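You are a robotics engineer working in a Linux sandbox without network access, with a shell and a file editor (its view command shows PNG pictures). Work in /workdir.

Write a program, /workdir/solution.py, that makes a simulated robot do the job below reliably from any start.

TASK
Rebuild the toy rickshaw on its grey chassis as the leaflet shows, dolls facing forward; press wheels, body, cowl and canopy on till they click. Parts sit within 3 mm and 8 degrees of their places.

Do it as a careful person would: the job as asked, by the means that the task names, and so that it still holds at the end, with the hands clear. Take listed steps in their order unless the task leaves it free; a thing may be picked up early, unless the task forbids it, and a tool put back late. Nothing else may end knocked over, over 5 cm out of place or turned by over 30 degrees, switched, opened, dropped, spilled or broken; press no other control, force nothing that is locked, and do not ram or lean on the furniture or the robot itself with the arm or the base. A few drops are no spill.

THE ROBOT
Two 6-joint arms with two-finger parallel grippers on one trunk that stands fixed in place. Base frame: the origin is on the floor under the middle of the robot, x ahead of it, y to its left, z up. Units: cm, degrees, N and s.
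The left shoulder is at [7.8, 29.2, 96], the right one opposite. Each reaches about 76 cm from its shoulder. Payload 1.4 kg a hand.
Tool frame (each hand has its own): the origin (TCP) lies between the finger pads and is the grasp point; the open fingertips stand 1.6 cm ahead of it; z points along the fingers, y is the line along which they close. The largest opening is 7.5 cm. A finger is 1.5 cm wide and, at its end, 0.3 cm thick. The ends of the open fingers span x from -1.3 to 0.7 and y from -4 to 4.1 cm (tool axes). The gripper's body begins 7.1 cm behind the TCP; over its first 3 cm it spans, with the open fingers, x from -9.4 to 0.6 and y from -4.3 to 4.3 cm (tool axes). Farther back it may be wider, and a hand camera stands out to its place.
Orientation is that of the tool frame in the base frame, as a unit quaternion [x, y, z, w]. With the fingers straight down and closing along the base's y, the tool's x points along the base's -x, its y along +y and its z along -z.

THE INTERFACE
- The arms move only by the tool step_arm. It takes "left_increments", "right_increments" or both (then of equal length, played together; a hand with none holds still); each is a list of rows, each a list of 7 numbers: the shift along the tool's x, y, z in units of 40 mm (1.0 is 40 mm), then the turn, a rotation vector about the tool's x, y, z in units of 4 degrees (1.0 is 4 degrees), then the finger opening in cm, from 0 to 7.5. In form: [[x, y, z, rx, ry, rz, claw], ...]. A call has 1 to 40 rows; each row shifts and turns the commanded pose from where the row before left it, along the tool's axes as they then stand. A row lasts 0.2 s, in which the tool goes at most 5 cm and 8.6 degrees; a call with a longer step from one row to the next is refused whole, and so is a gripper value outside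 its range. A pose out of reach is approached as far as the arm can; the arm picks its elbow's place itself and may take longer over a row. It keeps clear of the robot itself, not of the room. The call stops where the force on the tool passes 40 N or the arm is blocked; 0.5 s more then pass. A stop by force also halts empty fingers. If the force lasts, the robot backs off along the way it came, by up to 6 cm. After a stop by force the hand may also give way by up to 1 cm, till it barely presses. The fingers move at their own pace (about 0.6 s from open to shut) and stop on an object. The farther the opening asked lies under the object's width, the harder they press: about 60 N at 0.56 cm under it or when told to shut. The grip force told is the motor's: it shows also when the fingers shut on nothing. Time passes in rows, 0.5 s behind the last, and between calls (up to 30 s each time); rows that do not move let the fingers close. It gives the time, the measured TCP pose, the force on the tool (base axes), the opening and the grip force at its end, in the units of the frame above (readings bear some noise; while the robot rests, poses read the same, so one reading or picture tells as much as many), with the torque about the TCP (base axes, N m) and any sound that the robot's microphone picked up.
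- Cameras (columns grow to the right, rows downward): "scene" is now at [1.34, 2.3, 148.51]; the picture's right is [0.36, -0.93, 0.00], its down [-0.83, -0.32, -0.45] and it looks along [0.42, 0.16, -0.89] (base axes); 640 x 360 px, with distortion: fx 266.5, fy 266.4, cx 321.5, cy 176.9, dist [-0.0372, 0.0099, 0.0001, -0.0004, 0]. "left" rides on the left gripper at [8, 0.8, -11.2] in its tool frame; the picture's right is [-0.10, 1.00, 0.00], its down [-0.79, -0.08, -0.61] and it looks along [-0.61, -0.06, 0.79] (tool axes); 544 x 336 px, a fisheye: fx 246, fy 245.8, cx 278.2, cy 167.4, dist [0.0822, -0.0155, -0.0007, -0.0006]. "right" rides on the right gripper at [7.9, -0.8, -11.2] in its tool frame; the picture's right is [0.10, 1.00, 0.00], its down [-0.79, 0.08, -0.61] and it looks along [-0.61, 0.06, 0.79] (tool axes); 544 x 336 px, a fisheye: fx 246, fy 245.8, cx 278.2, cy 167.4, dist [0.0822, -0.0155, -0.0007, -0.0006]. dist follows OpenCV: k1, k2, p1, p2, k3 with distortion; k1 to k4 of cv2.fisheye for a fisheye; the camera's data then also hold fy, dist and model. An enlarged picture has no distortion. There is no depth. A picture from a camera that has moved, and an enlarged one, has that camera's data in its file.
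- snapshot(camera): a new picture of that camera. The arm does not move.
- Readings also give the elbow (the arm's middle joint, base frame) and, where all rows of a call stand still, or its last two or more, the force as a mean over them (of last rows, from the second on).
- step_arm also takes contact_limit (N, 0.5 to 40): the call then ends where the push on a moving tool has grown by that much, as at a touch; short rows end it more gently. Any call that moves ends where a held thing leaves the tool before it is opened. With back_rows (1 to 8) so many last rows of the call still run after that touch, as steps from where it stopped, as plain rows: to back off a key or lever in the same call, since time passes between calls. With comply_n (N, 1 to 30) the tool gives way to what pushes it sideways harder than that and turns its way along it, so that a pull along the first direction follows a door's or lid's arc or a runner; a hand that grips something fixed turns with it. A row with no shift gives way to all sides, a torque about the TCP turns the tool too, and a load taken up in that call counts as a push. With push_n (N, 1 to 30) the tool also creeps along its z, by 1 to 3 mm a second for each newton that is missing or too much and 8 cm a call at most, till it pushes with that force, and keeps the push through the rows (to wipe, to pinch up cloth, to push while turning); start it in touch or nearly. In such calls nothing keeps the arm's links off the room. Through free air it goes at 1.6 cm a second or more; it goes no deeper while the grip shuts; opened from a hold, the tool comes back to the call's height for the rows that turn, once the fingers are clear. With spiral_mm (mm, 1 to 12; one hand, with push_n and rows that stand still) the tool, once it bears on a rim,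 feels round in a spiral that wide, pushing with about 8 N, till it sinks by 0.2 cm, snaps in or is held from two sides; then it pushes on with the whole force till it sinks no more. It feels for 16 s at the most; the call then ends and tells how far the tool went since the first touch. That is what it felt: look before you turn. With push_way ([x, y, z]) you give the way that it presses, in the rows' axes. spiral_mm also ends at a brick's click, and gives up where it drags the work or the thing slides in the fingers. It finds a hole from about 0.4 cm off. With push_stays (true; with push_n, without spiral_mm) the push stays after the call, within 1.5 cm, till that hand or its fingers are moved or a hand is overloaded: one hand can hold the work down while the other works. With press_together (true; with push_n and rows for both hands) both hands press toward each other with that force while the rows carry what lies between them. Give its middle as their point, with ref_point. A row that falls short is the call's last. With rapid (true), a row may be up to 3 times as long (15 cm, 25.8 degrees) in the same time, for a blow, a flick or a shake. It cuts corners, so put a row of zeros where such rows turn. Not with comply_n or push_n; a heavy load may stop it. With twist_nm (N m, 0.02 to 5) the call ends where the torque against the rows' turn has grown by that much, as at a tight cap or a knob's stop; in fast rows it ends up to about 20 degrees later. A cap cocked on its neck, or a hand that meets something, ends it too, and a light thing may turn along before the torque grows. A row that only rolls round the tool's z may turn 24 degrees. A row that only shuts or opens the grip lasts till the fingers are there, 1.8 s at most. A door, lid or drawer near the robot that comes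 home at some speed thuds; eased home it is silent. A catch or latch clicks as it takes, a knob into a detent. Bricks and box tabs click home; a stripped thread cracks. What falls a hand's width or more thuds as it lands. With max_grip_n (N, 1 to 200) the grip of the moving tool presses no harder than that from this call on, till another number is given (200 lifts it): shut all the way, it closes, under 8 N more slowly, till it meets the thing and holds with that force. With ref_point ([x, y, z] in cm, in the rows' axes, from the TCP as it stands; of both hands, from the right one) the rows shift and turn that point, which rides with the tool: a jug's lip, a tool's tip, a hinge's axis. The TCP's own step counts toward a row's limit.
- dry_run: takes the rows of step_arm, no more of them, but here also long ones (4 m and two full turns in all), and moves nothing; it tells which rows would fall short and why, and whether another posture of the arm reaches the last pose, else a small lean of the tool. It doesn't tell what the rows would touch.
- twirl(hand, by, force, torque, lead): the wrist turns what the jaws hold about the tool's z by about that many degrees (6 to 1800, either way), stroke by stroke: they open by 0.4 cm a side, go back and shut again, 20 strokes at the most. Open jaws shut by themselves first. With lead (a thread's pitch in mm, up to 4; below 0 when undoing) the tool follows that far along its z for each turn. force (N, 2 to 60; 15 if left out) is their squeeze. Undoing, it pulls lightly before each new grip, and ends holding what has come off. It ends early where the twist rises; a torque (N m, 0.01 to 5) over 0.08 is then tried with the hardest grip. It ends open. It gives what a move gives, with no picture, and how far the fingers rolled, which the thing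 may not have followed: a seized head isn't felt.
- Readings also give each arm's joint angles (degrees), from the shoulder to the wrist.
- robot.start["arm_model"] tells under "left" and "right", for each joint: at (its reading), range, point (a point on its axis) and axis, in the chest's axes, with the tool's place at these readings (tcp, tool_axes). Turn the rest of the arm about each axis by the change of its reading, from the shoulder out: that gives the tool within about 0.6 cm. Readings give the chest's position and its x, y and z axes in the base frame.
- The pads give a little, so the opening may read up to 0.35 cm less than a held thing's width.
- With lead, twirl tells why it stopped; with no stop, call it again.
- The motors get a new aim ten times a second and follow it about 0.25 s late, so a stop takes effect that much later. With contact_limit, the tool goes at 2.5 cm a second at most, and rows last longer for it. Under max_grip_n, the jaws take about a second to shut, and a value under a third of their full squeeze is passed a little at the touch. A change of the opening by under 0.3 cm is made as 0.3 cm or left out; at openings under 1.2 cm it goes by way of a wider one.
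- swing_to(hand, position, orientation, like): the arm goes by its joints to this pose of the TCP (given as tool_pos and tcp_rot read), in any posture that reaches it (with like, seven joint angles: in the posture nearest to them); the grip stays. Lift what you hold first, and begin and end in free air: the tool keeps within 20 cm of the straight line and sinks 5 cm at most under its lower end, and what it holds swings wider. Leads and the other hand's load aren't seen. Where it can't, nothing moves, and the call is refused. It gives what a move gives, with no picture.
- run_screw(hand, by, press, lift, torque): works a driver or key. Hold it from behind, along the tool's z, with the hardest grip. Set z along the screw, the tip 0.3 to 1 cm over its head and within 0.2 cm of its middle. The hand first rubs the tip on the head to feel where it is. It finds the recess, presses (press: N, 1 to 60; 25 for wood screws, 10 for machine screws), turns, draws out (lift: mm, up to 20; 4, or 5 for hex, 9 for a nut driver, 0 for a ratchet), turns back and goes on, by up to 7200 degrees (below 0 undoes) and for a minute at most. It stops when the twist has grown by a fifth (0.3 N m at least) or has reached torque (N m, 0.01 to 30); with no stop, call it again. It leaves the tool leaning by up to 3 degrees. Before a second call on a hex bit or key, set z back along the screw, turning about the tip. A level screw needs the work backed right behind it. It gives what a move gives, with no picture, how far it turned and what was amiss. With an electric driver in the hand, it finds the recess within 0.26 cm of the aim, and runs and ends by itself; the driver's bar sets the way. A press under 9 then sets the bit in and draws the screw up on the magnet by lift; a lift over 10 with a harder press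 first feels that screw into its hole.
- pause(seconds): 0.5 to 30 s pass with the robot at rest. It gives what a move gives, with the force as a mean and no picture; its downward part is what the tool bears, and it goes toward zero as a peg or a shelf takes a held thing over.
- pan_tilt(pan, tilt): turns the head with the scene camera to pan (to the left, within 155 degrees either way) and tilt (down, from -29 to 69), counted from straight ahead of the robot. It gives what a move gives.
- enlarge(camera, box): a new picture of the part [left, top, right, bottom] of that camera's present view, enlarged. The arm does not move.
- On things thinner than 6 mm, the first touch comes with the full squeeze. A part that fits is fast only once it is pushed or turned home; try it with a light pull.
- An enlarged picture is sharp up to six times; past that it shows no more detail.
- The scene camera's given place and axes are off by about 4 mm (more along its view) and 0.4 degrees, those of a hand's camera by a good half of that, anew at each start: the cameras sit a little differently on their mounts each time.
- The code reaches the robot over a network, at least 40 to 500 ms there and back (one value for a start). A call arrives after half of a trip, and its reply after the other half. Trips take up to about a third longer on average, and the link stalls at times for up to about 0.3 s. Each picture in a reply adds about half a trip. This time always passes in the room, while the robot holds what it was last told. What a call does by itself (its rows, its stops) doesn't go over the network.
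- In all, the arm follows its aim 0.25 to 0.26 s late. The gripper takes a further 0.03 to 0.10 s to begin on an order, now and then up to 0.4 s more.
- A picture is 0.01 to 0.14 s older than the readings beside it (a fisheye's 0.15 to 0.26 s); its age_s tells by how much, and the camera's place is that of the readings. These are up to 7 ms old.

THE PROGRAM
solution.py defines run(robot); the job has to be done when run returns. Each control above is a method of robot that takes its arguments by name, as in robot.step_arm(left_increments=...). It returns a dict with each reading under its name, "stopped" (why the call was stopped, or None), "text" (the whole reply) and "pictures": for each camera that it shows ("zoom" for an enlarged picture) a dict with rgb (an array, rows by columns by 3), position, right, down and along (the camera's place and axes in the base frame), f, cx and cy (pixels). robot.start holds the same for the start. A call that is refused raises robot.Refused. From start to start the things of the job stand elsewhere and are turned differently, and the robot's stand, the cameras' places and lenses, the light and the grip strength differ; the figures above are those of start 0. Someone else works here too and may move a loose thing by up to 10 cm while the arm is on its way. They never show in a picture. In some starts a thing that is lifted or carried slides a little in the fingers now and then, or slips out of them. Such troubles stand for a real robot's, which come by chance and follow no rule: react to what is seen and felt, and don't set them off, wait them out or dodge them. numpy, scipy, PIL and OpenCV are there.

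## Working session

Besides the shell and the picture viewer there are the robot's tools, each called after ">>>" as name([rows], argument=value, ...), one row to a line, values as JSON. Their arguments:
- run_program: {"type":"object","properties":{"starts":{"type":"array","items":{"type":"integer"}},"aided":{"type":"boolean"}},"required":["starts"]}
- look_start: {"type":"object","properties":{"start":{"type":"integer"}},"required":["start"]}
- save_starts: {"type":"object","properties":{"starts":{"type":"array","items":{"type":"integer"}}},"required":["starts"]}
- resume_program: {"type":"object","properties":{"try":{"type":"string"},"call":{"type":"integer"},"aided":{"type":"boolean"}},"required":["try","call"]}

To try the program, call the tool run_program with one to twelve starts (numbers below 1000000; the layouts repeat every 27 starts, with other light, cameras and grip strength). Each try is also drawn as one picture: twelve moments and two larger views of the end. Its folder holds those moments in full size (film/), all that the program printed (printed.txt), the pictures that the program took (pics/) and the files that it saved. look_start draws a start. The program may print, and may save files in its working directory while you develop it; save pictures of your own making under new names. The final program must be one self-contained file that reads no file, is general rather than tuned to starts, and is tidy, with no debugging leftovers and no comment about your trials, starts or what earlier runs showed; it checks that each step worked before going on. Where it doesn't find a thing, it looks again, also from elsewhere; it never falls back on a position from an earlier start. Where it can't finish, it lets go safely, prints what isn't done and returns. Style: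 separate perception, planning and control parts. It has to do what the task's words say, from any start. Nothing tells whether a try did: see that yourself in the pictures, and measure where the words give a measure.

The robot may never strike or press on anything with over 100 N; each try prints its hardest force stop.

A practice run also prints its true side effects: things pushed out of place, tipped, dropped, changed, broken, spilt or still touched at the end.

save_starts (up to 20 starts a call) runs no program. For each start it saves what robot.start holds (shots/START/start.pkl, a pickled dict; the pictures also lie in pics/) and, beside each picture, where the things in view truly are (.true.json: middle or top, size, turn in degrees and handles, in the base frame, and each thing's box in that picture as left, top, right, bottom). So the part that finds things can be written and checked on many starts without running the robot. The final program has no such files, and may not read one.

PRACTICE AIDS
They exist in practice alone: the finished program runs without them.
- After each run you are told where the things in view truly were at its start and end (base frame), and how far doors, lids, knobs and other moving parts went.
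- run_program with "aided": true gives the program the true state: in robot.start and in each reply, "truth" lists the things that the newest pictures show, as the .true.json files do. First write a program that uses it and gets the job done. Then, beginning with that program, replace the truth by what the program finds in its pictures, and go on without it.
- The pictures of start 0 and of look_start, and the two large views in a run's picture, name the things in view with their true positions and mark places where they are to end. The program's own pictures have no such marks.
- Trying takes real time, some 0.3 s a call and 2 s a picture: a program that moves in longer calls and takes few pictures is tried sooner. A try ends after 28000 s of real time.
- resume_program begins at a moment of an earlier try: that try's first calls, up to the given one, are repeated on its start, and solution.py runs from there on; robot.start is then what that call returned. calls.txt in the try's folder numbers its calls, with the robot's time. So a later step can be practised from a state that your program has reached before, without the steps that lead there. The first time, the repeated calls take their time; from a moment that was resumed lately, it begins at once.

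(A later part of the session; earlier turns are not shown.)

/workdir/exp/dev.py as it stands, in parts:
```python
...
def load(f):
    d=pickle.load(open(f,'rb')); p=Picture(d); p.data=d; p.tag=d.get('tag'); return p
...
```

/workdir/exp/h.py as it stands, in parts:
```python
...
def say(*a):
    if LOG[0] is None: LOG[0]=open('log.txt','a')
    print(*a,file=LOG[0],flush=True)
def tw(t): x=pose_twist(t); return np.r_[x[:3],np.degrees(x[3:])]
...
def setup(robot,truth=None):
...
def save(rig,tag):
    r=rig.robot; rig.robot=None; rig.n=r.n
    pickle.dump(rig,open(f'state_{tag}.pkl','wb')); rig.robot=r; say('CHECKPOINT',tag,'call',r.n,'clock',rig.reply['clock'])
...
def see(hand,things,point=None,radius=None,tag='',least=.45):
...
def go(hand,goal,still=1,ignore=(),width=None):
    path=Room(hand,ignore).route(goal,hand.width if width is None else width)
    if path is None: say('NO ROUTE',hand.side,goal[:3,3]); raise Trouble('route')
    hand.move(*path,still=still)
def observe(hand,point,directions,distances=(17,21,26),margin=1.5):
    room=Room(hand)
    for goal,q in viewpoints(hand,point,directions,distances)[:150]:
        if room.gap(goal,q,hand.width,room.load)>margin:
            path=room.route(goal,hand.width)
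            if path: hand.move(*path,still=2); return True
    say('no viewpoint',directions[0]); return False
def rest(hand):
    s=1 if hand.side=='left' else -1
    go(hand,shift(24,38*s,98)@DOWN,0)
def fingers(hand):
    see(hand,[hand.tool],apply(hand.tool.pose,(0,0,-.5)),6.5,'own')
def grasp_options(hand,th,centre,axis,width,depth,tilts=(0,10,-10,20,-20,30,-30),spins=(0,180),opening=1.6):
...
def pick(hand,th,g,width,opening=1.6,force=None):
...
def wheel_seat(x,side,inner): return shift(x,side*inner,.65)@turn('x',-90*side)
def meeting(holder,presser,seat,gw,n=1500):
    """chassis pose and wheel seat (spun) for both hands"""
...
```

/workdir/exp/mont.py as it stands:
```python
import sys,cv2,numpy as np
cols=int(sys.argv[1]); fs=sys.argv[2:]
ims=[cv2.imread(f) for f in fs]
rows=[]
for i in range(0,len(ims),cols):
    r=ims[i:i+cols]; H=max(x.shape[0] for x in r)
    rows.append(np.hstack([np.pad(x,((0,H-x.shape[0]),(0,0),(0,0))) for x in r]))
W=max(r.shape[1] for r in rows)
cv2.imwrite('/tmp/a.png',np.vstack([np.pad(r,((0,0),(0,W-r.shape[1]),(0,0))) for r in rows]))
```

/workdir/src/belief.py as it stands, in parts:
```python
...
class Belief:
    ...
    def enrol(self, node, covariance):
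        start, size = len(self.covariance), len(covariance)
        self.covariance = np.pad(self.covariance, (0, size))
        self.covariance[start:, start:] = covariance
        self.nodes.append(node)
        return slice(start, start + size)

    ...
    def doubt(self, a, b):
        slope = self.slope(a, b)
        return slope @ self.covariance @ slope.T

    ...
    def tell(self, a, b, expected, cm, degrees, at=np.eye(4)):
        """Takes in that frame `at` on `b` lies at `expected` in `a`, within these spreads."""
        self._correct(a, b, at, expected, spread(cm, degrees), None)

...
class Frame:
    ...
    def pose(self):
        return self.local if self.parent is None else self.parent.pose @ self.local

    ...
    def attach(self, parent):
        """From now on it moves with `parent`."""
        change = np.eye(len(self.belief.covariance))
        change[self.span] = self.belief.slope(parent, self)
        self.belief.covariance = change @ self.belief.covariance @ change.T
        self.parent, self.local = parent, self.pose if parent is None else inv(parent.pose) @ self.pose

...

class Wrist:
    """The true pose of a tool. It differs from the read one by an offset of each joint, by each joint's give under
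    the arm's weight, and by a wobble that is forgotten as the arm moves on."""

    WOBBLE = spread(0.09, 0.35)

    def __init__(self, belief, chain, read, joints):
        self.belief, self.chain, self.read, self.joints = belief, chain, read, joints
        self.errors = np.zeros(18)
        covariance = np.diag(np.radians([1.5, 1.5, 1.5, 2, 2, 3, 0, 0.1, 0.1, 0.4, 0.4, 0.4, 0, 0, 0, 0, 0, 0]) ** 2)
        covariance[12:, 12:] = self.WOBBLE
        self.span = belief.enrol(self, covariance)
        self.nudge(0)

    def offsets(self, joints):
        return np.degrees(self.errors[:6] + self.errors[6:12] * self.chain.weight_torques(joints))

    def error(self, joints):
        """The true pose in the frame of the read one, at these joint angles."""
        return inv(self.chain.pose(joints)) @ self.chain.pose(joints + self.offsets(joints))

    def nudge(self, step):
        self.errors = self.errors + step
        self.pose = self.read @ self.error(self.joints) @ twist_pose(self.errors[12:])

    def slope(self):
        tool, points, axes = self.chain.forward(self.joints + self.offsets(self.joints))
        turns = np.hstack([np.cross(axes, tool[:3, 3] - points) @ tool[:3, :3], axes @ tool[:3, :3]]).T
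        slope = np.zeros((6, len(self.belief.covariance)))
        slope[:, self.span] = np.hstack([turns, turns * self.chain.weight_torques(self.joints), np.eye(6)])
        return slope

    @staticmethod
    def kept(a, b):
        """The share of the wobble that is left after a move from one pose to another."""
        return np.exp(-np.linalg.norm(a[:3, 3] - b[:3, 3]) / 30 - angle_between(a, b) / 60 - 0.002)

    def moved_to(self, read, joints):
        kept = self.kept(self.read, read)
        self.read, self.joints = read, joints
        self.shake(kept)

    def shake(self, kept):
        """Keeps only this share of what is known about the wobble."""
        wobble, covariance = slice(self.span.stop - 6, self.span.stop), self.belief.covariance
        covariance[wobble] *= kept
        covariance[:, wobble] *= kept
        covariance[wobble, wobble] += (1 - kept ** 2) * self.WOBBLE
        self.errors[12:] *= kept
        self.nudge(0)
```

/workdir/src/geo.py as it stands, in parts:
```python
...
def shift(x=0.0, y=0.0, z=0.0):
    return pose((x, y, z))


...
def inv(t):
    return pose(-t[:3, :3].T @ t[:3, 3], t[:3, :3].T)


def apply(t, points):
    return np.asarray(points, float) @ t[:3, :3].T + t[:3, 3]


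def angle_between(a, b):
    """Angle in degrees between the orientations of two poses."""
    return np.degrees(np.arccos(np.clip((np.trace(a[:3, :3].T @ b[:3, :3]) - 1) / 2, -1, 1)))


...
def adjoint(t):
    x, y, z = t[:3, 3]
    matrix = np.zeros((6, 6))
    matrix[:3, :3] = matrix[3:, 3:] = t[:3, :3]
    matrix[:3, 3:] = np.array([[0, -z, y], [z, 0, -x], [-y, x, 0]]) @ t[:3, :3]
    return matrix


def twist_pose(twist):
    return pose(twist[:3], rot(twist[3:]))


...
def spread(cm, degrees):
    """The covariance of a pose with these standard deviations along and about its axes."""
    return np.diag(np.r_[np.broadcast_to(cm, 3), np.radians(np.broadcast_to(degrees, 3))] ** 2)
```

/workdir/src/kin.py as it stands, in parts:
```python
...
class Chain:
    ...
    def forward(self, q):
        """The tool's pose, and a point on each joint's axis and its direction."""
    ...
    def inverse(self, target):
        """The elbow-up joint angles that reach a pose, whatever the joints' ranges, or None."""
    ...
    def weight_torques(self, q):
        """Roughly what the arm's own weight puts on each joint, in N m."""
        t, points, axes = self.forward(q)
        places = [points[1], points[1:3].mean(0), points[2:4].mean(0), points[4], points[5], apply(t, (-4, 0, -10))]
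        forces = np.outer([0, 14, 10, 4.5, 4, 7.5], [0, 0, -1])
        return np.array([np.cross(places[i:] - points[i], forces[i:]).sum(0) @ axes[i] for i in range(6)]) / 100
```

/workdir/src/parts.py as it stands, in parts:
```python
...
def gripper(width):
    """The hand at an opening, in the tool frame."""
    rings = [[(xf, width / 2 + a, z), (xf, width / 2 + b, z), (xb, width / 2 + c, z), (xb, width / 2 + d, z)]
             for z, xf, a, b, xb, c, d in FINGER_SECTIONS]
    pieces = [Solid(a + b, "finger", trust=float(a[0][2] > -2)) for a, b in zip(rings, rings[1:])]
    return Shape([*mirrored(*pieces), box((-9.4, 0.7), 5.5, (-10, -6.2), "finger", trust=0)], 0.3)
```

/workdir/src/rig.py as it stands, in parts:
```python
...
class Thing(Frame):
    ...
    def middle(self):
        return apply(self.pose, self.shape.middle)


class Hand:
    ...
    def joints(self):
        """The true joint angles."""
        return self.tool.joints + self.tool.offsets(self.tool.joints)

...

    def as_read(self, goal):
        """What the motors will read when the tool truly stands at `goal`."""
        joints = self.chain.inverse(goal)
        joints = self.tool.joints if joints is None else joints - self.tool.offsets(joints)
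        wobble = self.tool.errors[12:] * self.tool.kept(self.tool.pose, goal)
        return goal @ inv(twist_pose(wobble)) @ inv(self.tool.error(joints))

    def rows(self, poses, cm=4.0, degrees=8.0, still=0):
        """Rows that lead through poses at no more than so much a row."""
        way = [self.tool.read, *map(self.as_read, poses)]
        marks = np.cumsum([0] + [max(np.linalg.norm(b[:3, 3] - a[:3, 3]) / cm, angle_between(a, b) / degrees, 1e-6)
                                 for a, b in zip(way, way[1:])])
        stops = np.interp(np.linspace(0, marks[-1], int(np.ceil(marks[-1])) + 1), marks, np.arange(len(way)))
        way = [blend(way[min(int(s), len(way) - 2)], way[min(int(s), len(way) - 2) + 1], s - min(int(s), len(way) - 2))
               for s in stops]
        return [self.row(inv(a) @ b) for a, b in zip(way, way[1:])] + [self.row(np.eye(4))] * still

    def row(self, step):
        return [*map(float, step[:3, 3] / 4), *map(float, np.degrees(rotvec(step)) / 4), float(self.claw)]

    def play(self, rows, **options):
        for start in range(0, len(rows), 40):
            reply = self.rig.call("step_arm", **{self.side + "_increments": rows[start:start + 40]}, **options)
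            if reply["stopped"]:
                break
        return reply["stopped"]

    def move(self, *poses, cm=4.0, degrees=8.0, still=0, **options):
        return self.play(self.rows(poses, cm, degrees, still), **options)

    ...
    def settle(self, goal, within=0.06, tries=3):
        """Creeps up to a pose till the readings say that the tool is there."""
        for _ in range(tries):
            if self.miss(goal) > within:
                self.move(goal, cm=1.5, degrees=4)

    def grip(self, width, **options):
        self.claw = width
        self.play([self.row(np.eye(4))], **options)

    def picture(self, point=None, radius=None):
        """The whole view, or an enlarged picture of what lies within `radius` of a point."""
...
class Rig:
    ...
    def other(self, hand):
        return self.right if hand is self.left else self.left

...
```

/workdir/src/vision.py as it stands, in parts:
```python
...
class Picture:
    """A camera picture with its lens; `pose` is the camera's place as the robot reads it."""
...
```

>>> resume_program(try="009_start0", call=15, aided=true)

```text
start 0: the program crashed; ended at 53 s after 23 calls; force stops 0; side effects: auto wheel is still touched; picture: runs/010_start0/film.png
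truly, at the start (base frame, cm): rickshaw chassis middle [34.5, 14.9, 75.0], turned -17.0 degrees; rear bench middle [48.3, 48.0, 76.4], turned -82.0 degrees; passenger doll middle [49.4, 40.1, 76.4], turned -82.0 degrees; driver seat middle [39.2, 0.0, 76.0], turned -91.0 degrees; driver doll middle [34.3, -22.9, 76.4], turned 77.0 degrees; handlebar middle [52.2, -5.7, 74.9], turned -90.0 degrees; toy suitcase middle [43.2, -23.0, 75.2], turned 90.0 degrees; rickshaw wheel middle [36.7, 57.9, 74.9], turned -82.0 degrees; rickshaw wheel middle [37.7, 51.0, 74.9], turned -82.0 degrees; rickshaw wheel middle [38.7, 44.0, 74.9], turned -82.0 degrees; rickshaw wheel middle [39.8, 37.1, 74.9], turned -82.0 degrees; rear body middle [46.8, 57.5, 76.0], turned -82.0 degrees; front cowl middle [49.4, -1.5, 75.7], turned -91.0 degrees; rickshaw canopy middle [49.1, -17.0, 77.6], turned -91.0 degrees; white parts tray middle [44.2, -11.2, 74.8], turned -91.0 degrees; cream parts tray middle [44.0, 48.4, 74.7], turned -82.0 degrees
truly, at the end (base frame, cm): rickshaw chassis middle [38.9, 19.9, 75.0], turned -21.0 degrees; rear bench middle [48.3, 48.0, 76.4], turned -82.0 degrees; passenger doll middle [49.4, 40.1, 76.4], turned -82.0 degrees; driver seat middle [39.2, 0.0, 76.0], turned -91.0 degrees; driver doll middle [34.3, -22.9, 76.4], turned 77.0 degrees; toy suitcase middle [43.2, -23.0, 75.2], turned 90.0 degrees; rickshaw wheel middle [36.7, 57.9, 74.9], turned -82.0 degrees; rickshaw wheel middle [37.7, 51.0, 74.9], turned -82.0 degrees; rickshaw wheel middle [38.7, 44.0, 74.9], turned -82.0 degrees; rickshaw wheel middle [39.8, 37.2, 77.9], turned -82.0 degrees; rear body middle [46.8, 57.5, 76.0], turned -82.0 degrees; front cowl middle [49.4, -1.5, 75.7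], turned -91.0 degrees; rickshaw canopy middle [49.1, -17.0, 77.6], turned -91.0 degrees; cream parts tray middle [44.0, 48.4, 74.7], turned -82.0 degrees; white parts tray middle [44.2, -11.2, 74.8], turned -91.0 degrees; rickshaw leaflet middle [70.9, -8.7, 87.3], turned -98.0 degrees
Traceback (most recent call last):
  File "solution.py", line 13, in run
    go(L,hover(3),2); P=lambda: apply(ch.pose@S,(0,0,1))
    ~~^^^^^^^^^^^^^^
  File "/workdir/exp/h.py", line 69, in go
    if path is None: say('NO ROUTE',hand.side,goal[:3,3]); raise Trouble('route')
                                                           ^^^^^^^^^^^^^^^^^^^^^^
rig.Trouble: route
```

```bash
cd /workdir/runs/010_start0 && cat log.txt calls.txt; python3 ../../exp/mont.py 4 v_*.png
```

```text
[  7.6    0.     1.75 179.9   -0.     0.08]
[  7.4    0.     1.75 179.21   0.01  15.76]
[  7.2    0.     1.71 177.16   0.03  31.32]
[  7.01   0.     1.65  -0.02 159.95  -0.14]
  see 17 right chassis ag 0.82 ext 43.2 sur 1.5 [-0.04 -0.06  0.15  0.1  -0.95  0.11]
  see 19 right chassis ag 0.65 ext 42.6 sur 2.3 [-0.05  0.04  0.12  0.18 -0.07  0.25]
  miss [-0.18 -0.03 -0.05 -0.16 -0.07  0.03]
  miss [-0.02  0.07  0.16  0.12  0.23 -0.22] [-0.45 -1.86  0.56]
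  gripped chassis 4.91 59.5 [0.06 0.2  1.33] [ 0.05 -0.11  0.03  0.32  0.08 -0.1 ]
  see 25 right chassis ag 0.83 ext 37.0 sur 1.1 [ 0.02  0.12 -0.04  0.72 -0.2   0.21]
  in hand [-0.04 -0.    0.    0.4   0.16 -0.08] 4.91
  see 28 left wheel3 ag 0.89 ext 16.8 sur 1.4 [-0.07 -0.17  0.21  0.32 -0.03  0.13]
  see 30 left wheel3 ag 0.87 ext 16.7 sur 2.1 [-0.1  -0.03  0.06  0.32 -0.49 -0.04]
  miss [ 0.06  0.02  0.04 -0.27  0.09 -0.05]
  miss [ 0.06 -0.04  0.08  0.08  0.12 -0.06] [0.33 0.31 1.05]
  gripped wheel3 3.31 60.1 [-0.83  0.14 -0.01] [-0.02 -0.06  0.05  0.09  0.    0.06]
  see 36 left wheel3 ag 0.91 ext 14.4 sur 1.6 [ 0.05  0.14  0.04  1.88  0.02 -0.08]
  in hand [-0.08  0.01 -0.09 -0.1  -1.89  0.02] 3.31
CHECKPOINT held call 36 clock 49.7
meeting -17.573278276551022 0.9890434750030086 [40.66 12.75 85.47] [ 33.64  61.83 106.26 -77.33  38.67 -90.52] [ 19.65  28.51  81.17  69.59  88.25 109.96]
   STOP 37 stopped in row 6 (right hand): the held thing left the tool; the commanded pose is now the measured one
  see 38 right chassis ag 0.08 ext 30.6 sur 0.8 [ 0.   -0.03  0.01 -0.03 -0.07 -0.19]
NO ROUTE left [41.75 27.   86.  ]
1 0.1 s enlarge
2 0.5 s enlarge
3 1.7 s step_arm
4 3.9 s step_arm
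5 4.0 s enlarge
6 6.9 s step_arm
7 7.0 s enlarge
8 11.2 s step_arm
9 11.3 s enlarge
10 13.6 s step_arm
11 17.8 s step_arm
12 17.9 s enlarge
13 20.4 s step_arm
14 20.8 s enlarge
15 24.7 s step_arm
16 30.1 s step_arm
17 30.3 s enlarge
18 31.9 s step_arm
19 32.1 s enlarge
20 33.3 s step_arm
21 34.2 s step_arm
22 35.1 s step_arm
23 36.7 s step_arm
24 38.0 s step_arm
25 38.3 s enlarge
26 39.8 s step_arm
27 42.3 s step_arm
28 42.4 s enlarge
29 44.0 s step_arm
30 44.2 s enlarge
31 45.5 s step_arm
32 46.4 s step_arm
33 47.2 s step_arm
34 48.4 s step_arm
35 49.7 s step_arm
36 49.8 s enlarge
37 52.2 s step_arm
38 52.4 s enlarge
```

View /tmp/a.png

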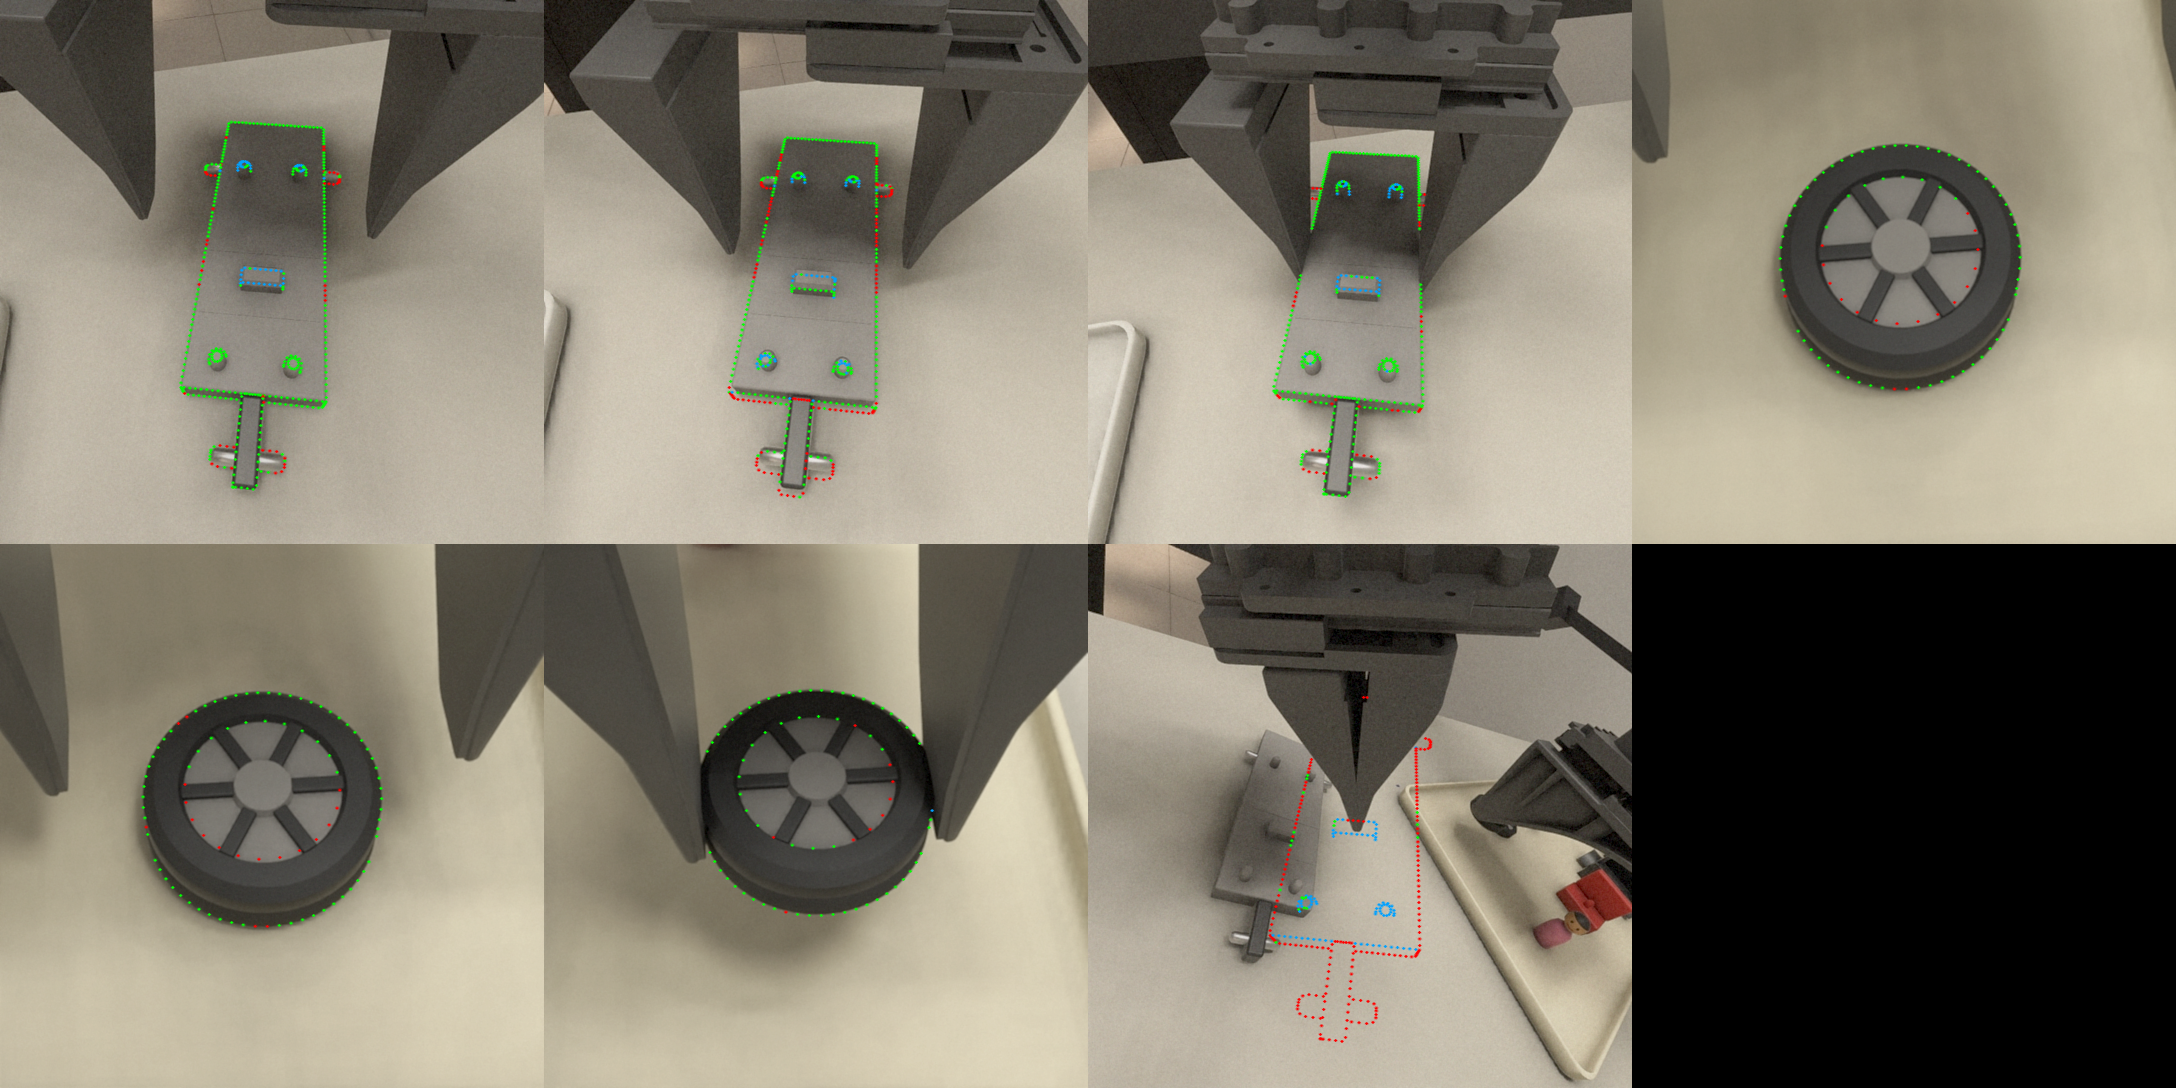

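```bash
cd /workdir && cat > /tmp/t.py <<'E'
import sys; sys.path.insert(0,'/workdir/exp')
from h import *
for n in (17,19,25):
    d=pickle.load(open(f'runs/010_start0/v_{n:03d}.pkl','rb')); p=Picture(d); G=d['placed']['chassis']; m=shift(*CHASSIS.middle)
    for s in (.03,.1,.3):
        f=Fit(p,CHASSIS,G,adjoint(m)@spread(s,s*8)@adjoint(m).T,[(gripper(d['widths'][0]),d['placed']['toolTrue'])])
        print(n,s,round(f.agreement,2),tw(inv(G@m)@f.pose@m),'cam',(f.pose@m)[:3,3]-(G@m)[:3,3])
    print(p.pose[:3,3],p.pose[:3,2],d['age_s'])
E
python3 /tmp/t.py
```

```text
17 0.03 0.82 [-0.   -0.    0.    0.03 -0.08  0.01] cam [ 0.    0.01 -0.  ]
17 0.1 0.81 [ 0.   -0.    0.04  0.25 -0.3   0.01] cam [ 0.    0.02 -0.04]
17 0.3 0.8 [ 0.02  0.    0.11  0.59 -0.63  0.02] cam [ 0.    0.05 -0.1 ]
[41.95 13.91 91.97] [-0.6   0.15 -0.78] 0.246
19 0.03 0.66 [-0.01  0.01  0.01  0.04  0.08  0.11] cam [-0.01  0.01 -0.  ]
19 0.1 0.76 [-0.17  0.01 -0.01  0.27 -0.63  0.2 ] cam [-0.03  0.12  0.11]
19 0.3 0.75 [-0.17  0.01 -0.02  0.52 -0.65  0.21] cam [-0.03  0.12  0.12]
[41.54 14.51 89.71] [-0.59  0.14 -0.79] 0.23
25 0.03 0.84 [ 0.    0.01 -0.    0.01  0.02  0.03] cam [-0.01 -0.    0.  ]
25 0.1 0.83 [-0.    0.01 -0.02  0.03  0.07  0.03] cam [-0.01 -0.01  0.01]
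25 0.3 0.84 [-0.    0.   -0.03  0.06  0.14  0.02] cam [-0.   -0.02  0.03]
[41.48 14.43 90.46] [-0.59  0.14 -0.79] 0.255
```

```bash
cd /workdir && cat > solution.py <<'E'
import sys; sys.path.insert(0,'/workdir/exp')
from h import *
def run(robot):
    rig=setup(robot); T=rig.T; L,R=rig.hands; ch=T['chassis']
    for h in rig.hands: fingers(h)
    h=R if ch.middle[1]<8 else L
    rest(rig.other(h))
    for d in ((.5,0,-1),(.3,.5,-1),(.3,-.5,-1)):
        if observe(h,ch.middle,[d],(24,28)): see(h,[ch])
    g=grasp_options(h,ch,(7.5,0,.6),(0,1,0),5,1.15,tilts=(0,10,-10,20,-20,30,-30))[0]; h.claw=7.5
    go(h,ch.pose@g@shift(z=-4),2); see(h,[ch]); q=h.tool.joints.copy(); data=[]; M=h.camera.local.copy(); m=shift(*CHASSIS.middle)
    for j,a in enumerate((.3,.3,.4,.6,.8,1.5)):
        for s in (1,1,1,-1,-1,-1,-1,-1,1,1):
            q2=q.copy(); q2[j]+=s*a; h.play([h.row(inv(h.chain.pose(q))@h.chain.pose(q2)),h.row(np.eye(4))]); q=q2
            p=h.picture(ch.middle,9.5); G=inv(h.camera.pose)@ch.pose
            f=Fit(p,CHASSIS,G,adjoint(m)@spread(.25,1.5)@adjoint(m).T,[(h.tool.shape,inv(M))])
            tool=inv(f.pose)@inv(M); pred=inv(G)@inv(M)
            say(j,s,h.tool.joints,round(f.agreement,2),tw(inv(pred)@tool)); data.append((j,s,h.tool.joints,h.tool.read,tool,pred))
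    pickle.dump((data,h.chain),open('data.pkl','wb'))
E
```

```text
(no output)
```

>>> run_program(starts=[0,6,3,10], aided=true)

```text
start 0: the program ran to its end; ended at 97 s after 131 calls; force stops 0; side effects: none; picture: runs/011_start0/film.png
truly, at the start (base frame, cm): rickshaw chassis middle [34.5, 14.9, 75.0], turned -17.0 degrees; rear bench middle [48.3, 48.0, 76.4], turned -82.0 degrees; passenger doll middle [49.4, 40.1, 76.4], turned -82.0 degrees; driver seat middle [39.2, 0.0, 76.0], turned -91.0 degrees; driver doll middle [34.3, -22.9, 76.4], turned 77.0 degrees; handlebar middle [52.2, -5.7, 74.9], turned -90.0 degrees; toy suitcase middle [43.2, -23.0, 75.2], turned 90.0 degrees; rickshaw wheel middle [36.7, 57.9, 74.9], turned -82.0 degrees; rickshaw wheel middle [37.7, 51.0, 74.9], turned -82.0 degrees; rickshaw wheel middle [38.7, 44.0, 74.9], turned -82.0 degrees; rickshaw wheel middle [39.8, 37.1, 74.9], turned -82.0 degrees; rear body middle [46.8, 57.5, 76.0], turned -82.0 degrees; front cowl middle [49.4, -1.5, 75.7], turned -91.0 degrees; rickshaw canopy middle [49.1, -17.0, 77.6], turned -91.0 degrees; white parts tray middle [44.2, -11.2, 74.8], turned -91.0 degrees; cream parts tray middle [44.0, 48.4, 74.7], turned -82.0 degrees
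truly, at the end (base frame, cm): rickshaw chassis middle [34.5, 14.9, 75.0], turned -17.0 degrees; rear bench middle [48.3, 48.0, 76.4], turned -82.0 degrees; passenger doll middle [49.4, 40.1, 76.4], turned -82.0 degrees; driver seat middle [39.2, 0.0, 76.0], turned -91.0 degrees; driver doll middle [34.3, -22.9, 76.4], turned 77.0 degrees; handlebar middle [52.2, -5.7, 74.9], turned -90.0 degrees; toy suitcase middle [43.2, -23.0, 75.2], turned 90.0 degrees; rickshaw wheel middle [36.7, 57.9, 74.9], turned -82.0 degrees; rickshaw wheel middle [37.7, 51.0, 74.9], turned -82.0 degrees; rickshaw wheel middle [38.7, 44.0, 74.9], turned -82.0 degrees; rickshaw wheel middle [39.8, 37.1, 74.9], turned -82.0 degrees; rear body middle [46.8, 57.5, 76.0], turned -82.0 degrees; front cowl middle [49.4, -1.5, 75.7], turned -91.0 degrees; rickshaw canopy middle [49.1, -17.0, 77.6], turned -91.0 degrees; white parts tray middle [44.2, -11.2, 74.8], turned -91.0 degrees; cream parts tray middle [44.0, 48.4, 74.7], turned -82.0 degrees

start 6: the program ran to its end; ended at 97 s after 131 calls; force stops 0; side effects: none; picture: runs/011_start6/film.png
truly, at the start (base frame, cm): rickshaw chassis middle [34.5, 15.0, 75.0], turned 35.0 degrees; rear bench middle [50.2, 40.2, 76.4], turned -90.0 degrees; passenger doll middle [50.2, 32.2, 76.4], turned -90.0 degrees; driver seat middle [37.7, -7.4, 76.0], turned -89.0 degrees; driver doll middle [41.1, -17.8, 76.4], turned -134.0 degrees; handlebar middle [55.5, -26.0, 74.5], turned -90.0 degrees; toy suitcase middle [33.8, -30.0, 75.2], turned -92.0 degrees; rickshaw wheel middle [40.1, 51.6, 74.9], turned -90.0 degrees; rickshaw wheel middle [40.1, 44.6, 74.9], turned -90.0 degrees; rickshaw wheel middle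 [40.2, 37.6, 74.9], turned -90.0 degrees; rickshaw wheel middle [40.2, 30.6, 74.9], turned -90.0 degrees; rear body middle [50.1, 49.8, 76.0], turned -90.0 degrees; front cowl middle [47.9, -8.6, 75.7], turned -89.0 degrees; rickshaw canopy middle [47.4, -19.4, 77.6], turned 90.0 degrees; white parts tray middle [43.0, -18.5, 74.8], turned -89.0 degrees; rickshaw leaflet middle [67.0, -11.8, 87.3], turned -91.0 degrees
truly, at the end (base frame, cm): rickshaw chassis middle [34.5, 15.0, 75.0], turned 35.0 degrees; rear bench middle [50.2, 40.2, 76.4], turned -90.0 degrees; passenger doll middle [50.2, 32.2, 76.4], turned -90.0 degrees; driver seat middle [37.7, -7.4, 76.0], turned -89.0 degrees; driver doll middle [41.1, -17.8, 76.4], turned -134.0 degrees; handlebar middle [55.5, -26.0, 74.5], turned -90.0 degrees; toy suitcase middle [33.8, -30.0, 75.2], turned -92.0 degrees; rickshaw wheel middle [40.1, 51.6, 74.9], turned -90.0 degrees; rickshaw wheel middle [40.1, 44.6, 74.9], turned -90.0 degrees; rickshaw wheel middle [40.2, 37.6, 74.9], turned -90.0 degrees; rickshaw wheel middle [40.2, 30.6, 74.9], turned -90.0 degrees; rear body middle [50.1, 49.8, 76.0], turned -90.0 degrees; front cowl middle [47.9, -8.6, 75.7], turned -89.0 degrees; rickshaw canopy middle [47.4, -19.4, 77.6], turned 90.0 degrees; cream parts tray middle [46.0, 41.2, 74.7], turned -90.0 degrees; white parts tray middle [43.0, -18.5, 74.8], turned -89.0 degrees

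start 3: the program ran to its end; ended at 84 s after 131 calls; force stops 0; side effects: none; picture: runs/011_start3/film.png
truly, at the start (base frame, cm): rickshaw chassis middle [49.1, 14.6, 75.0], turned 33.0 degrees; rear bench middle [63.6, 39.1, 76.4], turned -92.0 degrees; passenger doll middle [63.3, 31.1, 76.4], turned -92.0 degrees; driver seat middle [52.4, -7.9, 76.0], turned -93.0 degrees; driver doll middle [72.4, -21.3, 76.0], turned -57.0 degrees; handlebar middle [66.4, -26.4, 75.7], turned 50.0 degrees; toy suitcase middle [49.2, -16.7, 75.2], turned -18.0 degrees; rickshaw wheel middle [53.9, 50.9, 74.9], turned -92.0 degrees; rickshaw wheel middle [53.7, 43.9, 74.9], turned -92.0 degrees; rickshaw wheel middle [53.5, 36.9, 74.9], turned -92.0 degrees; rickshaw wheel middle [53.3, 29.9, 74.9], turned -92.0 degrees; rear body middle [63.8, 48.8, 76.0], turned -92.0 degrees; front cowl middle [62.5, -9.8, 75.7], turned -93.0 degrees; rickshaw canopy middle [48.0, -31.0, 77.5], turned -106.0 degrees; white parts tray middle [57.0, -19.3, 74.8], turned -93.0 degrees
truly, at the end (base frame, cm): rickshaw chassis middle [49.1, 14.6, 75.0], turned 33.0 degrees; rear bench middle [63.6, 39.1, 76.4], turned -92.0 degrees; passenger doll middle [63.3, 31.1, 76.4], turned -92.0 degrees; driver seat middle [52.4, -7.9, 76.0], turned -93.0 degrees; driver doll middle [72.4, -21.3, 76.0], turned -57.0 degrees; handlebar middle [66.4, -26.4, 75.7], turned 50.0 degrees; toy suitcase middle [49.2, -16.7, 75.2], turned -18.0 degrees; rickshaw wheel middle [53.9, 50.9, 74.9], turned -92.0 degrees; rickshaw wheel middle [53.7, 43.9, 74.9], turned -92.0 degrees; rickshaw wheel middle [53.5, 36.9, 74.9], turned -92.0 degrees; rickshaw wheel middle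 [53.3, 29.9, 74.9], turned -92.0 degrees; rear body middle [63.8, 48.8, 76.0], turned -92.0 degrees; front cowl middle [62.5, -9.8, 75.7], turned -93.0 degrees; rickshaw canopy middle [48.0, -31.0, 77.5], turned -106.0 degrees; cream parts tray middle [59.4, 40.3, 74.7], turned -92.0 degrees; white parts tray middle [57.0, -19.3, 74.8], turned -93.0 degrees

start 10: the program crashed; ended at 11 s after 7 calls; force stops 0; side effects: none; picture: runs/011_start10/film.png
truly, at the start (base frame, cm): rickshaw chassis middle [55.3, 7.3, 75.0], turned -76.0 degrees; rear bench middle [53.2, 33.4, 76.4], turned -89.0 degrees; passenger doll middle [53.4, 25.4, 76.4], turned -89.0 degrees; driver seat middle [41.5, -12.1, 76.0], turned -85.0 degrees; driver doll middle [46.7, -19.8, 76.4], turned -64.0 degrees; handlebar middle [37.7, -25.2, 75.7], turned -130.0 degrees; toy suitcase middle [47.2, -25.7, 75.2], turned -63.0 degrees; rickshaw wheel middle [43.0, 44.7, 74.9], turned -89.0 degrees; rickshaw wheel middle [43.1, 37.7, 74.9], turned -89.0 degrees; rickshaw wheel middle [43.2, 30.7, 74.9], turned -89.0 degrees; rickshaw wheel middle [43.4, 23.7, 74.9], turned -89.0 degrees; rear body middle [53.0, 43.1, 76.0], turned -89.0 degrees; front cowl middle [51.8, -12.5, 75.7], turned -85.0 degrees; rickshaw canopy middle [56.5, -38.2, 77.5], turned -75.0 degrees; cream parts tray middle [49.0, 34.3, 74.7], turned -89.0 degrees; white parts tray middle [47.7, -22.8, 74.8], turned -85.0 degrees
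truly, at the end (base frame, cm): rickshaw chassis middle [55.3, 7.3, 75.0], turned -76.0 degrees; rear bench middle [53.2, 33.4, 76.4], turned -89.0 degrees; passenger doll middle [53.4, 25.4, 76.4], turned -89.0 degrees; driver seat middle [41.5, -12.1, 76.0], turned -85.0 degrees; driver doll middle [46.7, -19.8, 76.4], turned -64.0 degrees; handlebar middle [37.7, -25.2, 75.7], turned -130.0 degrees; toy suitcase middle [47.2, -25.7, 75.2], turned -63.0 degrees; rickshaw wheel middle [43.0, 44.7, 74.9], turned -89.0 degrees; rickshaw wheel middle [43.1, 37.7, 74.9], turned -89.0 degrees; rickshaw wheel middle [43.2, 30.7, 74.9], turned -89.0 degrees; rickshaw wheel middle [43.4, 23.7, 74.9], turned -89.0 degrees; rear body middle [53.0, 43.1, 76.0], turned -89.0 degrees; front cowl middle [51.8, -12.5, 75.7], turned -85.0 degrees; rickshaw canopy middle [56.5, -38.2, 77.5], turned -75.0 degrees; white parts tray middle [47.7, -22.8, 74.8], turned -85.0 degrees; rickshaw leaflet middle [74.6, -18.1, 87.3], turned -94.0 degrees
Traceback (most recent call last):
  File "solution.py", line 10, in run
    g=grasp_options(h,ch,(7.5,0,.6),(0,1,0),5,1.15,tilts=(0,10,-10,20,-20,30,-30))[0]; h.claw=7.5
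      ~~~~~~~~~~~~~~~~~~~~~~~~~~~~~~~~~~~~~~~~~~~~~~~~~~~~~~~~~~~~~~~~~~~~~~~~~~~~^^^
IndexError: list index out of range
```

```bash
cd /workdir; ls -l --time-style=full-iso runs/011_start*/{solution.py,data.pkl} | cut -c30-; cat > /tmp/t.py <<'E'
import sys; sys.path.insert(0,'/workdir/exp')
from h import *
im=np.full((900,1500,3),255,np.uint8)
for r,s in enumerate((0,6,3)):
    data,chain=pickle.load(open(f'runs/011_start{s}/data.pkl','rb'))
    E=np.array([tw(inv(d[5])@d[4]@shift(z=4))-[0,0,4,0,0,0] for d in data]); E-=E.mean(0); print(s,data[0][2],'std',E.std(0),'step rms',np.diff(E,axis=0).std(0)/1.41)
    for k,c in enumerate(((0,0,255),(0,160,0),(255,0,0))):
        cv2.polylines(im,[np.int32([(20+i*24,150+300*r-E[i,k]*500) for i in range(60)])],False,c,1,cv2.LINE_AA)
    for j in range(7): cv2.line(im,(8+240*j,0),(8+240*j,900),(200,200,200))
    for v in (-.2,-.1,0,.1,.2): cv2.line(im,(0,int(150+300*r-v*500)),(1500,int(150+300*r-v*500)),(225,225,225))
cv2.imwrite('/tmp/a.png',im)
E
python3 /tmp/t.py
```

```text
2 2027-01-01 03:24:08.183084112 +0000 runs/011_start0/data.pkl
9 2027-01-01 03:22:13.392007067 +0000 runs/011_start0/solution.py
9 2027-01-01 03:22:13.202738692 +0000 runs/011_start10/solution.py
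2 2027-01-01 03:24:00.182642310 +0000 runs/011_start3/data.pkl
9 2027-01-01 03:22:14.363506352 +0000 runs/011_start3/solution.py
2 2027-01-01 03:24:10.299079515 +0000 runs/011_start6/data.pkl
9 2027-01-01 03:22:14.289993509 +0000 runs/011_start6/solution.py
0 [ 27.1  32.6 106.7  40.7  89.5   8.4] std [0.02 0.05 0.03 0.07 0.27 0.12] step rms [0.02 0.04 0.02 0.06 0.17 0.1 ]
6 [ 22.7  27.6 114.   37.   90.4  56.7] std [0.04 0.03 0.04 0.1  0.32 0.11] step rms [0.03 0.03 0.04 0.1  0.27 0.1 ]
3 [16.4 55.9 63.4 59.1 89.6 48.1] std [0.05 0.05 0.07 0.17 0.57 0.11] step rms [0.04 0.04 0.07 0.16 0.55 0.1 ]
```

View /tmp/a.png

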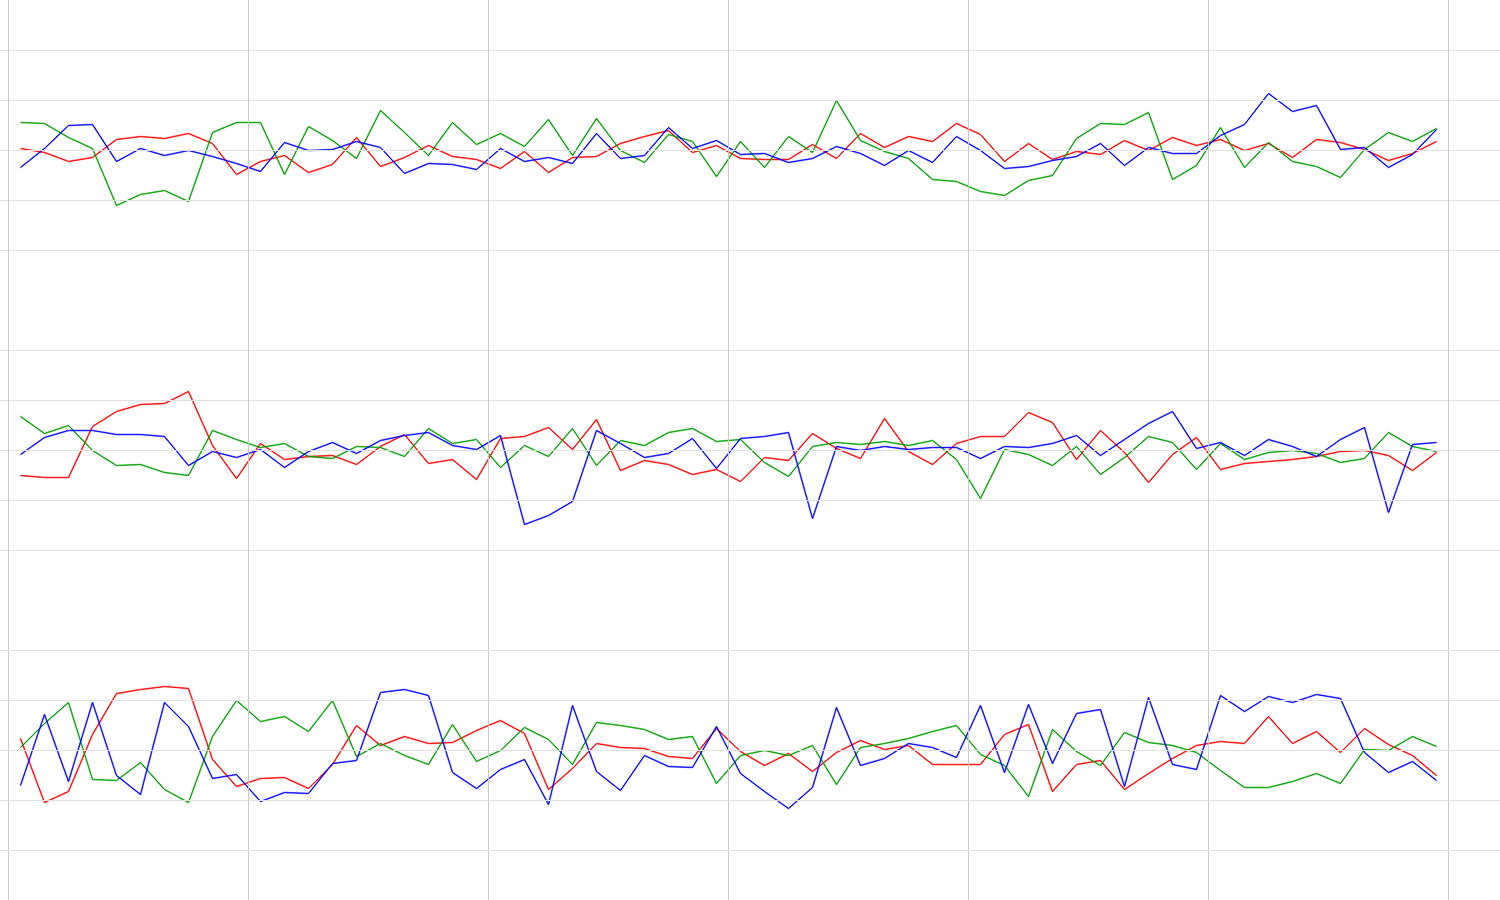

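```bash
cd /workdir
python3 - <<'E'
s=open('/workdir/src/belief.py').read()
i=s.index('class Wrist:')
s=s[:i]+'''class Wrist:
    """The true pose of a tool. It differs from the read one by each joint's offset, its give under the arm's weight
    and its play, and by a wobble. Play and wobble are forgotten as the arm moves on."""

    OFFSET, GIVE, PLAY = [1.5, 1.5, 1.5, 2, 2, 3], [0, 0.1, 0.1, 0.4, 0.4, 0.4], [0.09, 0.04, 0.04, 0.08, 0.13, 0.13]
    VARIANCE = np.r_[np.radians([*OFFSET, *GIVE, *PLAY]) ** 2, np.diag(spread(0.08, 0.3))]

    def __init__(self, belief, chain, read, joints):
        self.belief, self.chain, self.read, self.joints = belief, chain, read, joints
        self.errors = np.zeros(24)
        self.span = belief.enrol(self, np.diag(self.VARIANCE))
        self.nudge(0)

    def offsets(self, joints):
        return np.degrees(self.errors[:6] + self.errors[6:12] * self.chain.weight_torques(joints))

    def nudge(self, step):
        self.errors = self.errors + step
        self.true_joints = self.joints + self.offsets(self.joints) + np.degrees(self.errors[12:18])
        error = inv(self.chain.pose(self.joints)) @ self.chain.pose(self.true_joints)
        self.pose = self.read @ error @ twist_pose(self.errors[18:])

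    def slope(self):
        tool, points, axes = self.chain.forward(self.true_joints)
        turns = np.hstack([np.cross(axes, tool[:3, 3] - points) @ tool[:3, :3], axes @ tool[:3, :3]]).T
        slope = np.zeros((6, len(self.belief.covariance)))
        slope[:, self.span] = np.hstack([turns, turns * self.chain.weight_torques(self.joints), turns, np.eye(6)])
        return slope

    def _kept(self, read, joints):
        """The shares of the errors that are left after a move to these readings."""
        way = np.linalg.norm(read[:3, 3] - self.read[:3, 3]) / 30 + angle_between(read, self.read) / 60
        stirred = min(0.3, 10 * way)
        return np.r_[np.ones(12), np.exp(-np.abs(joints - self.joints) / 0.25 - stirred), np.full(6, np.exp(-way - 0.002))]

    def as_read(self, goal):
        """What the motors will read when the tool truly stands at `goal`."""
        joints = self.chain.inverse(goal)
        joints = self.joints if joints is None else joints - self.offsets(joints)
        left = self.errors * self._kept(goal @ inv(self.pose) @ self.read, joints)
        error = inv(self.chain.pose(joints)) @ self.chain.pose(joints + self.offsets(joints) + np.degrees(left[12:18]))
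        return goal @ inv(error @ twist_pose(left[18:]))

    def moved_to(self, read, joints):
        kept = self._kept(read, joints)
        self.read, self.joints = read, joints
        self.forget(kept)

    def forget(self, kept):
        covariance = self.belief.covariance
        covariance[self.span] *= kept[:, None]
        covariance[:, self.span] *= kept
        covariance[self.span, self.span] += np.diag((1 - kept ** 2) * self.VARIANCE)
        self.nudge(self.errors * (kept - 1))

    def loosen(self, cm, degrees):
        """A load may have bent the arm by so much more than its motors tell."""
        wobble = slice(self.span.stop - 6, self.span.stop)
        self.belief.covariance[wobble, wobble] += spread(cm, degrees)
'''
open('/workdir/src/belief.py','w').write(s)
s=open('/workdir/src/rig.py').read()
a=s.index('    def as_read'); b=s.index('    def rows')
s=s[:a]+s[b:]
s=s.replace('map(self.as_read, poses)','map(self.tool.as_read, poses)').replace('return self.tool.joints + self.tool.offsets(self.tool.joints)','return self.tool.true_joints')
open('/workdir/src/rig.py','w').write(s)
E
cat > solution.py <<'E'
import sys; sys.path.insert(0,'/workdir/exp')
from h import *
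def run(robot):
    rig=setup(robot); T=rig.T; L,R=rig.hands; ch=T['chassis']
    for h in rig.hands: fingers(h)
    for h in rig.hands: rest(h)
    for h in rig.hands:
        for d in ((.5,0,-1),(.3,.5,-1),(.3,-.5,-1)):
            if observe(h,ch.middle,[d],(24,28)): see(h,[ch])
        rest(h)
    gs=grasp_options(R,ch,(7.5,0,.6),(0,1,0),5,1.15,tilts=(0,10,-10,20,-20,30,-30)); 
    pick(R,ch,gs[0],5); R.move(shift(z=6)@R.tool.pose)
    w=T['wheel3']; pick(L,w,grasp_options(L,w,(0,0,.55),(0,1,0),3.4,1.25,spins=range(0,360,30))[0],3.4)
    save(rig,'held')
    C,S=meeting(R,L,wheel_seat(2.9,1,2.55),inv(w.local))
    go(R,C@inv(ch.local),1); see(R,[ch])
    hover=lambda h: ch.pose@S@shift(z=h)@inv(w.local)
    go(L,hover(3),2); P=lambda: apply(ch.pose@S,(0,0,1))
    rel=lambda: tw(inv(ch.pose@S)@w.pose)
    def both(tag):
        see(L,[w,ch],P(),6,tag); see(R,[ch,w],P(),5,tag); say(' rel',rel(),np.sqrt(np.diag(rig.belief.doubt(ch,w)))[:3])
    both('h3'); L.move(hover(1.1),cm=1); L.settle(hover(1.1)); L.grip(0); both('h1'); L.settle(hover(.95),.05,5); say(' rel',rel())
    save(rig,'hover'); a=R.tool.read; b=L.tool.read
    for i in range(24):
        L.play([L.row(shift(z=.15)),*[L.row(np.eye(4))]*2]); say('press',round((i+1)*.15,2),rel(),'L',tw(inv(b)@L.tool.read),L.force,'R',tw(inv(a)@R.tool.read),R.force,[l for l in rig.reply['text'].split('\n') if 'lick' in l])
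        if i%4==3:
            for h in rig.hands: h.tool.loosen(.1,.3)
            both('p')
        if np.linalg.norm(L.force)>24: break
    save(rig,'pressed')
    L.play([L.row(shift(z=-.15))]*(i-5))
    for h in rig.hands: h.tool.loosen(.2,.6)
    both('back'); L.grip(4.5); w.attach(ch); w.loosen(.2,3); L.load=None; L.move(L.tool.pose@shift(z=-3),still=1); both('end'); say([t for t in rig.reply['truth'] if 'chassis' in t['name'] or t['centre'][2]>80])
E
```

```text
(no output)
```

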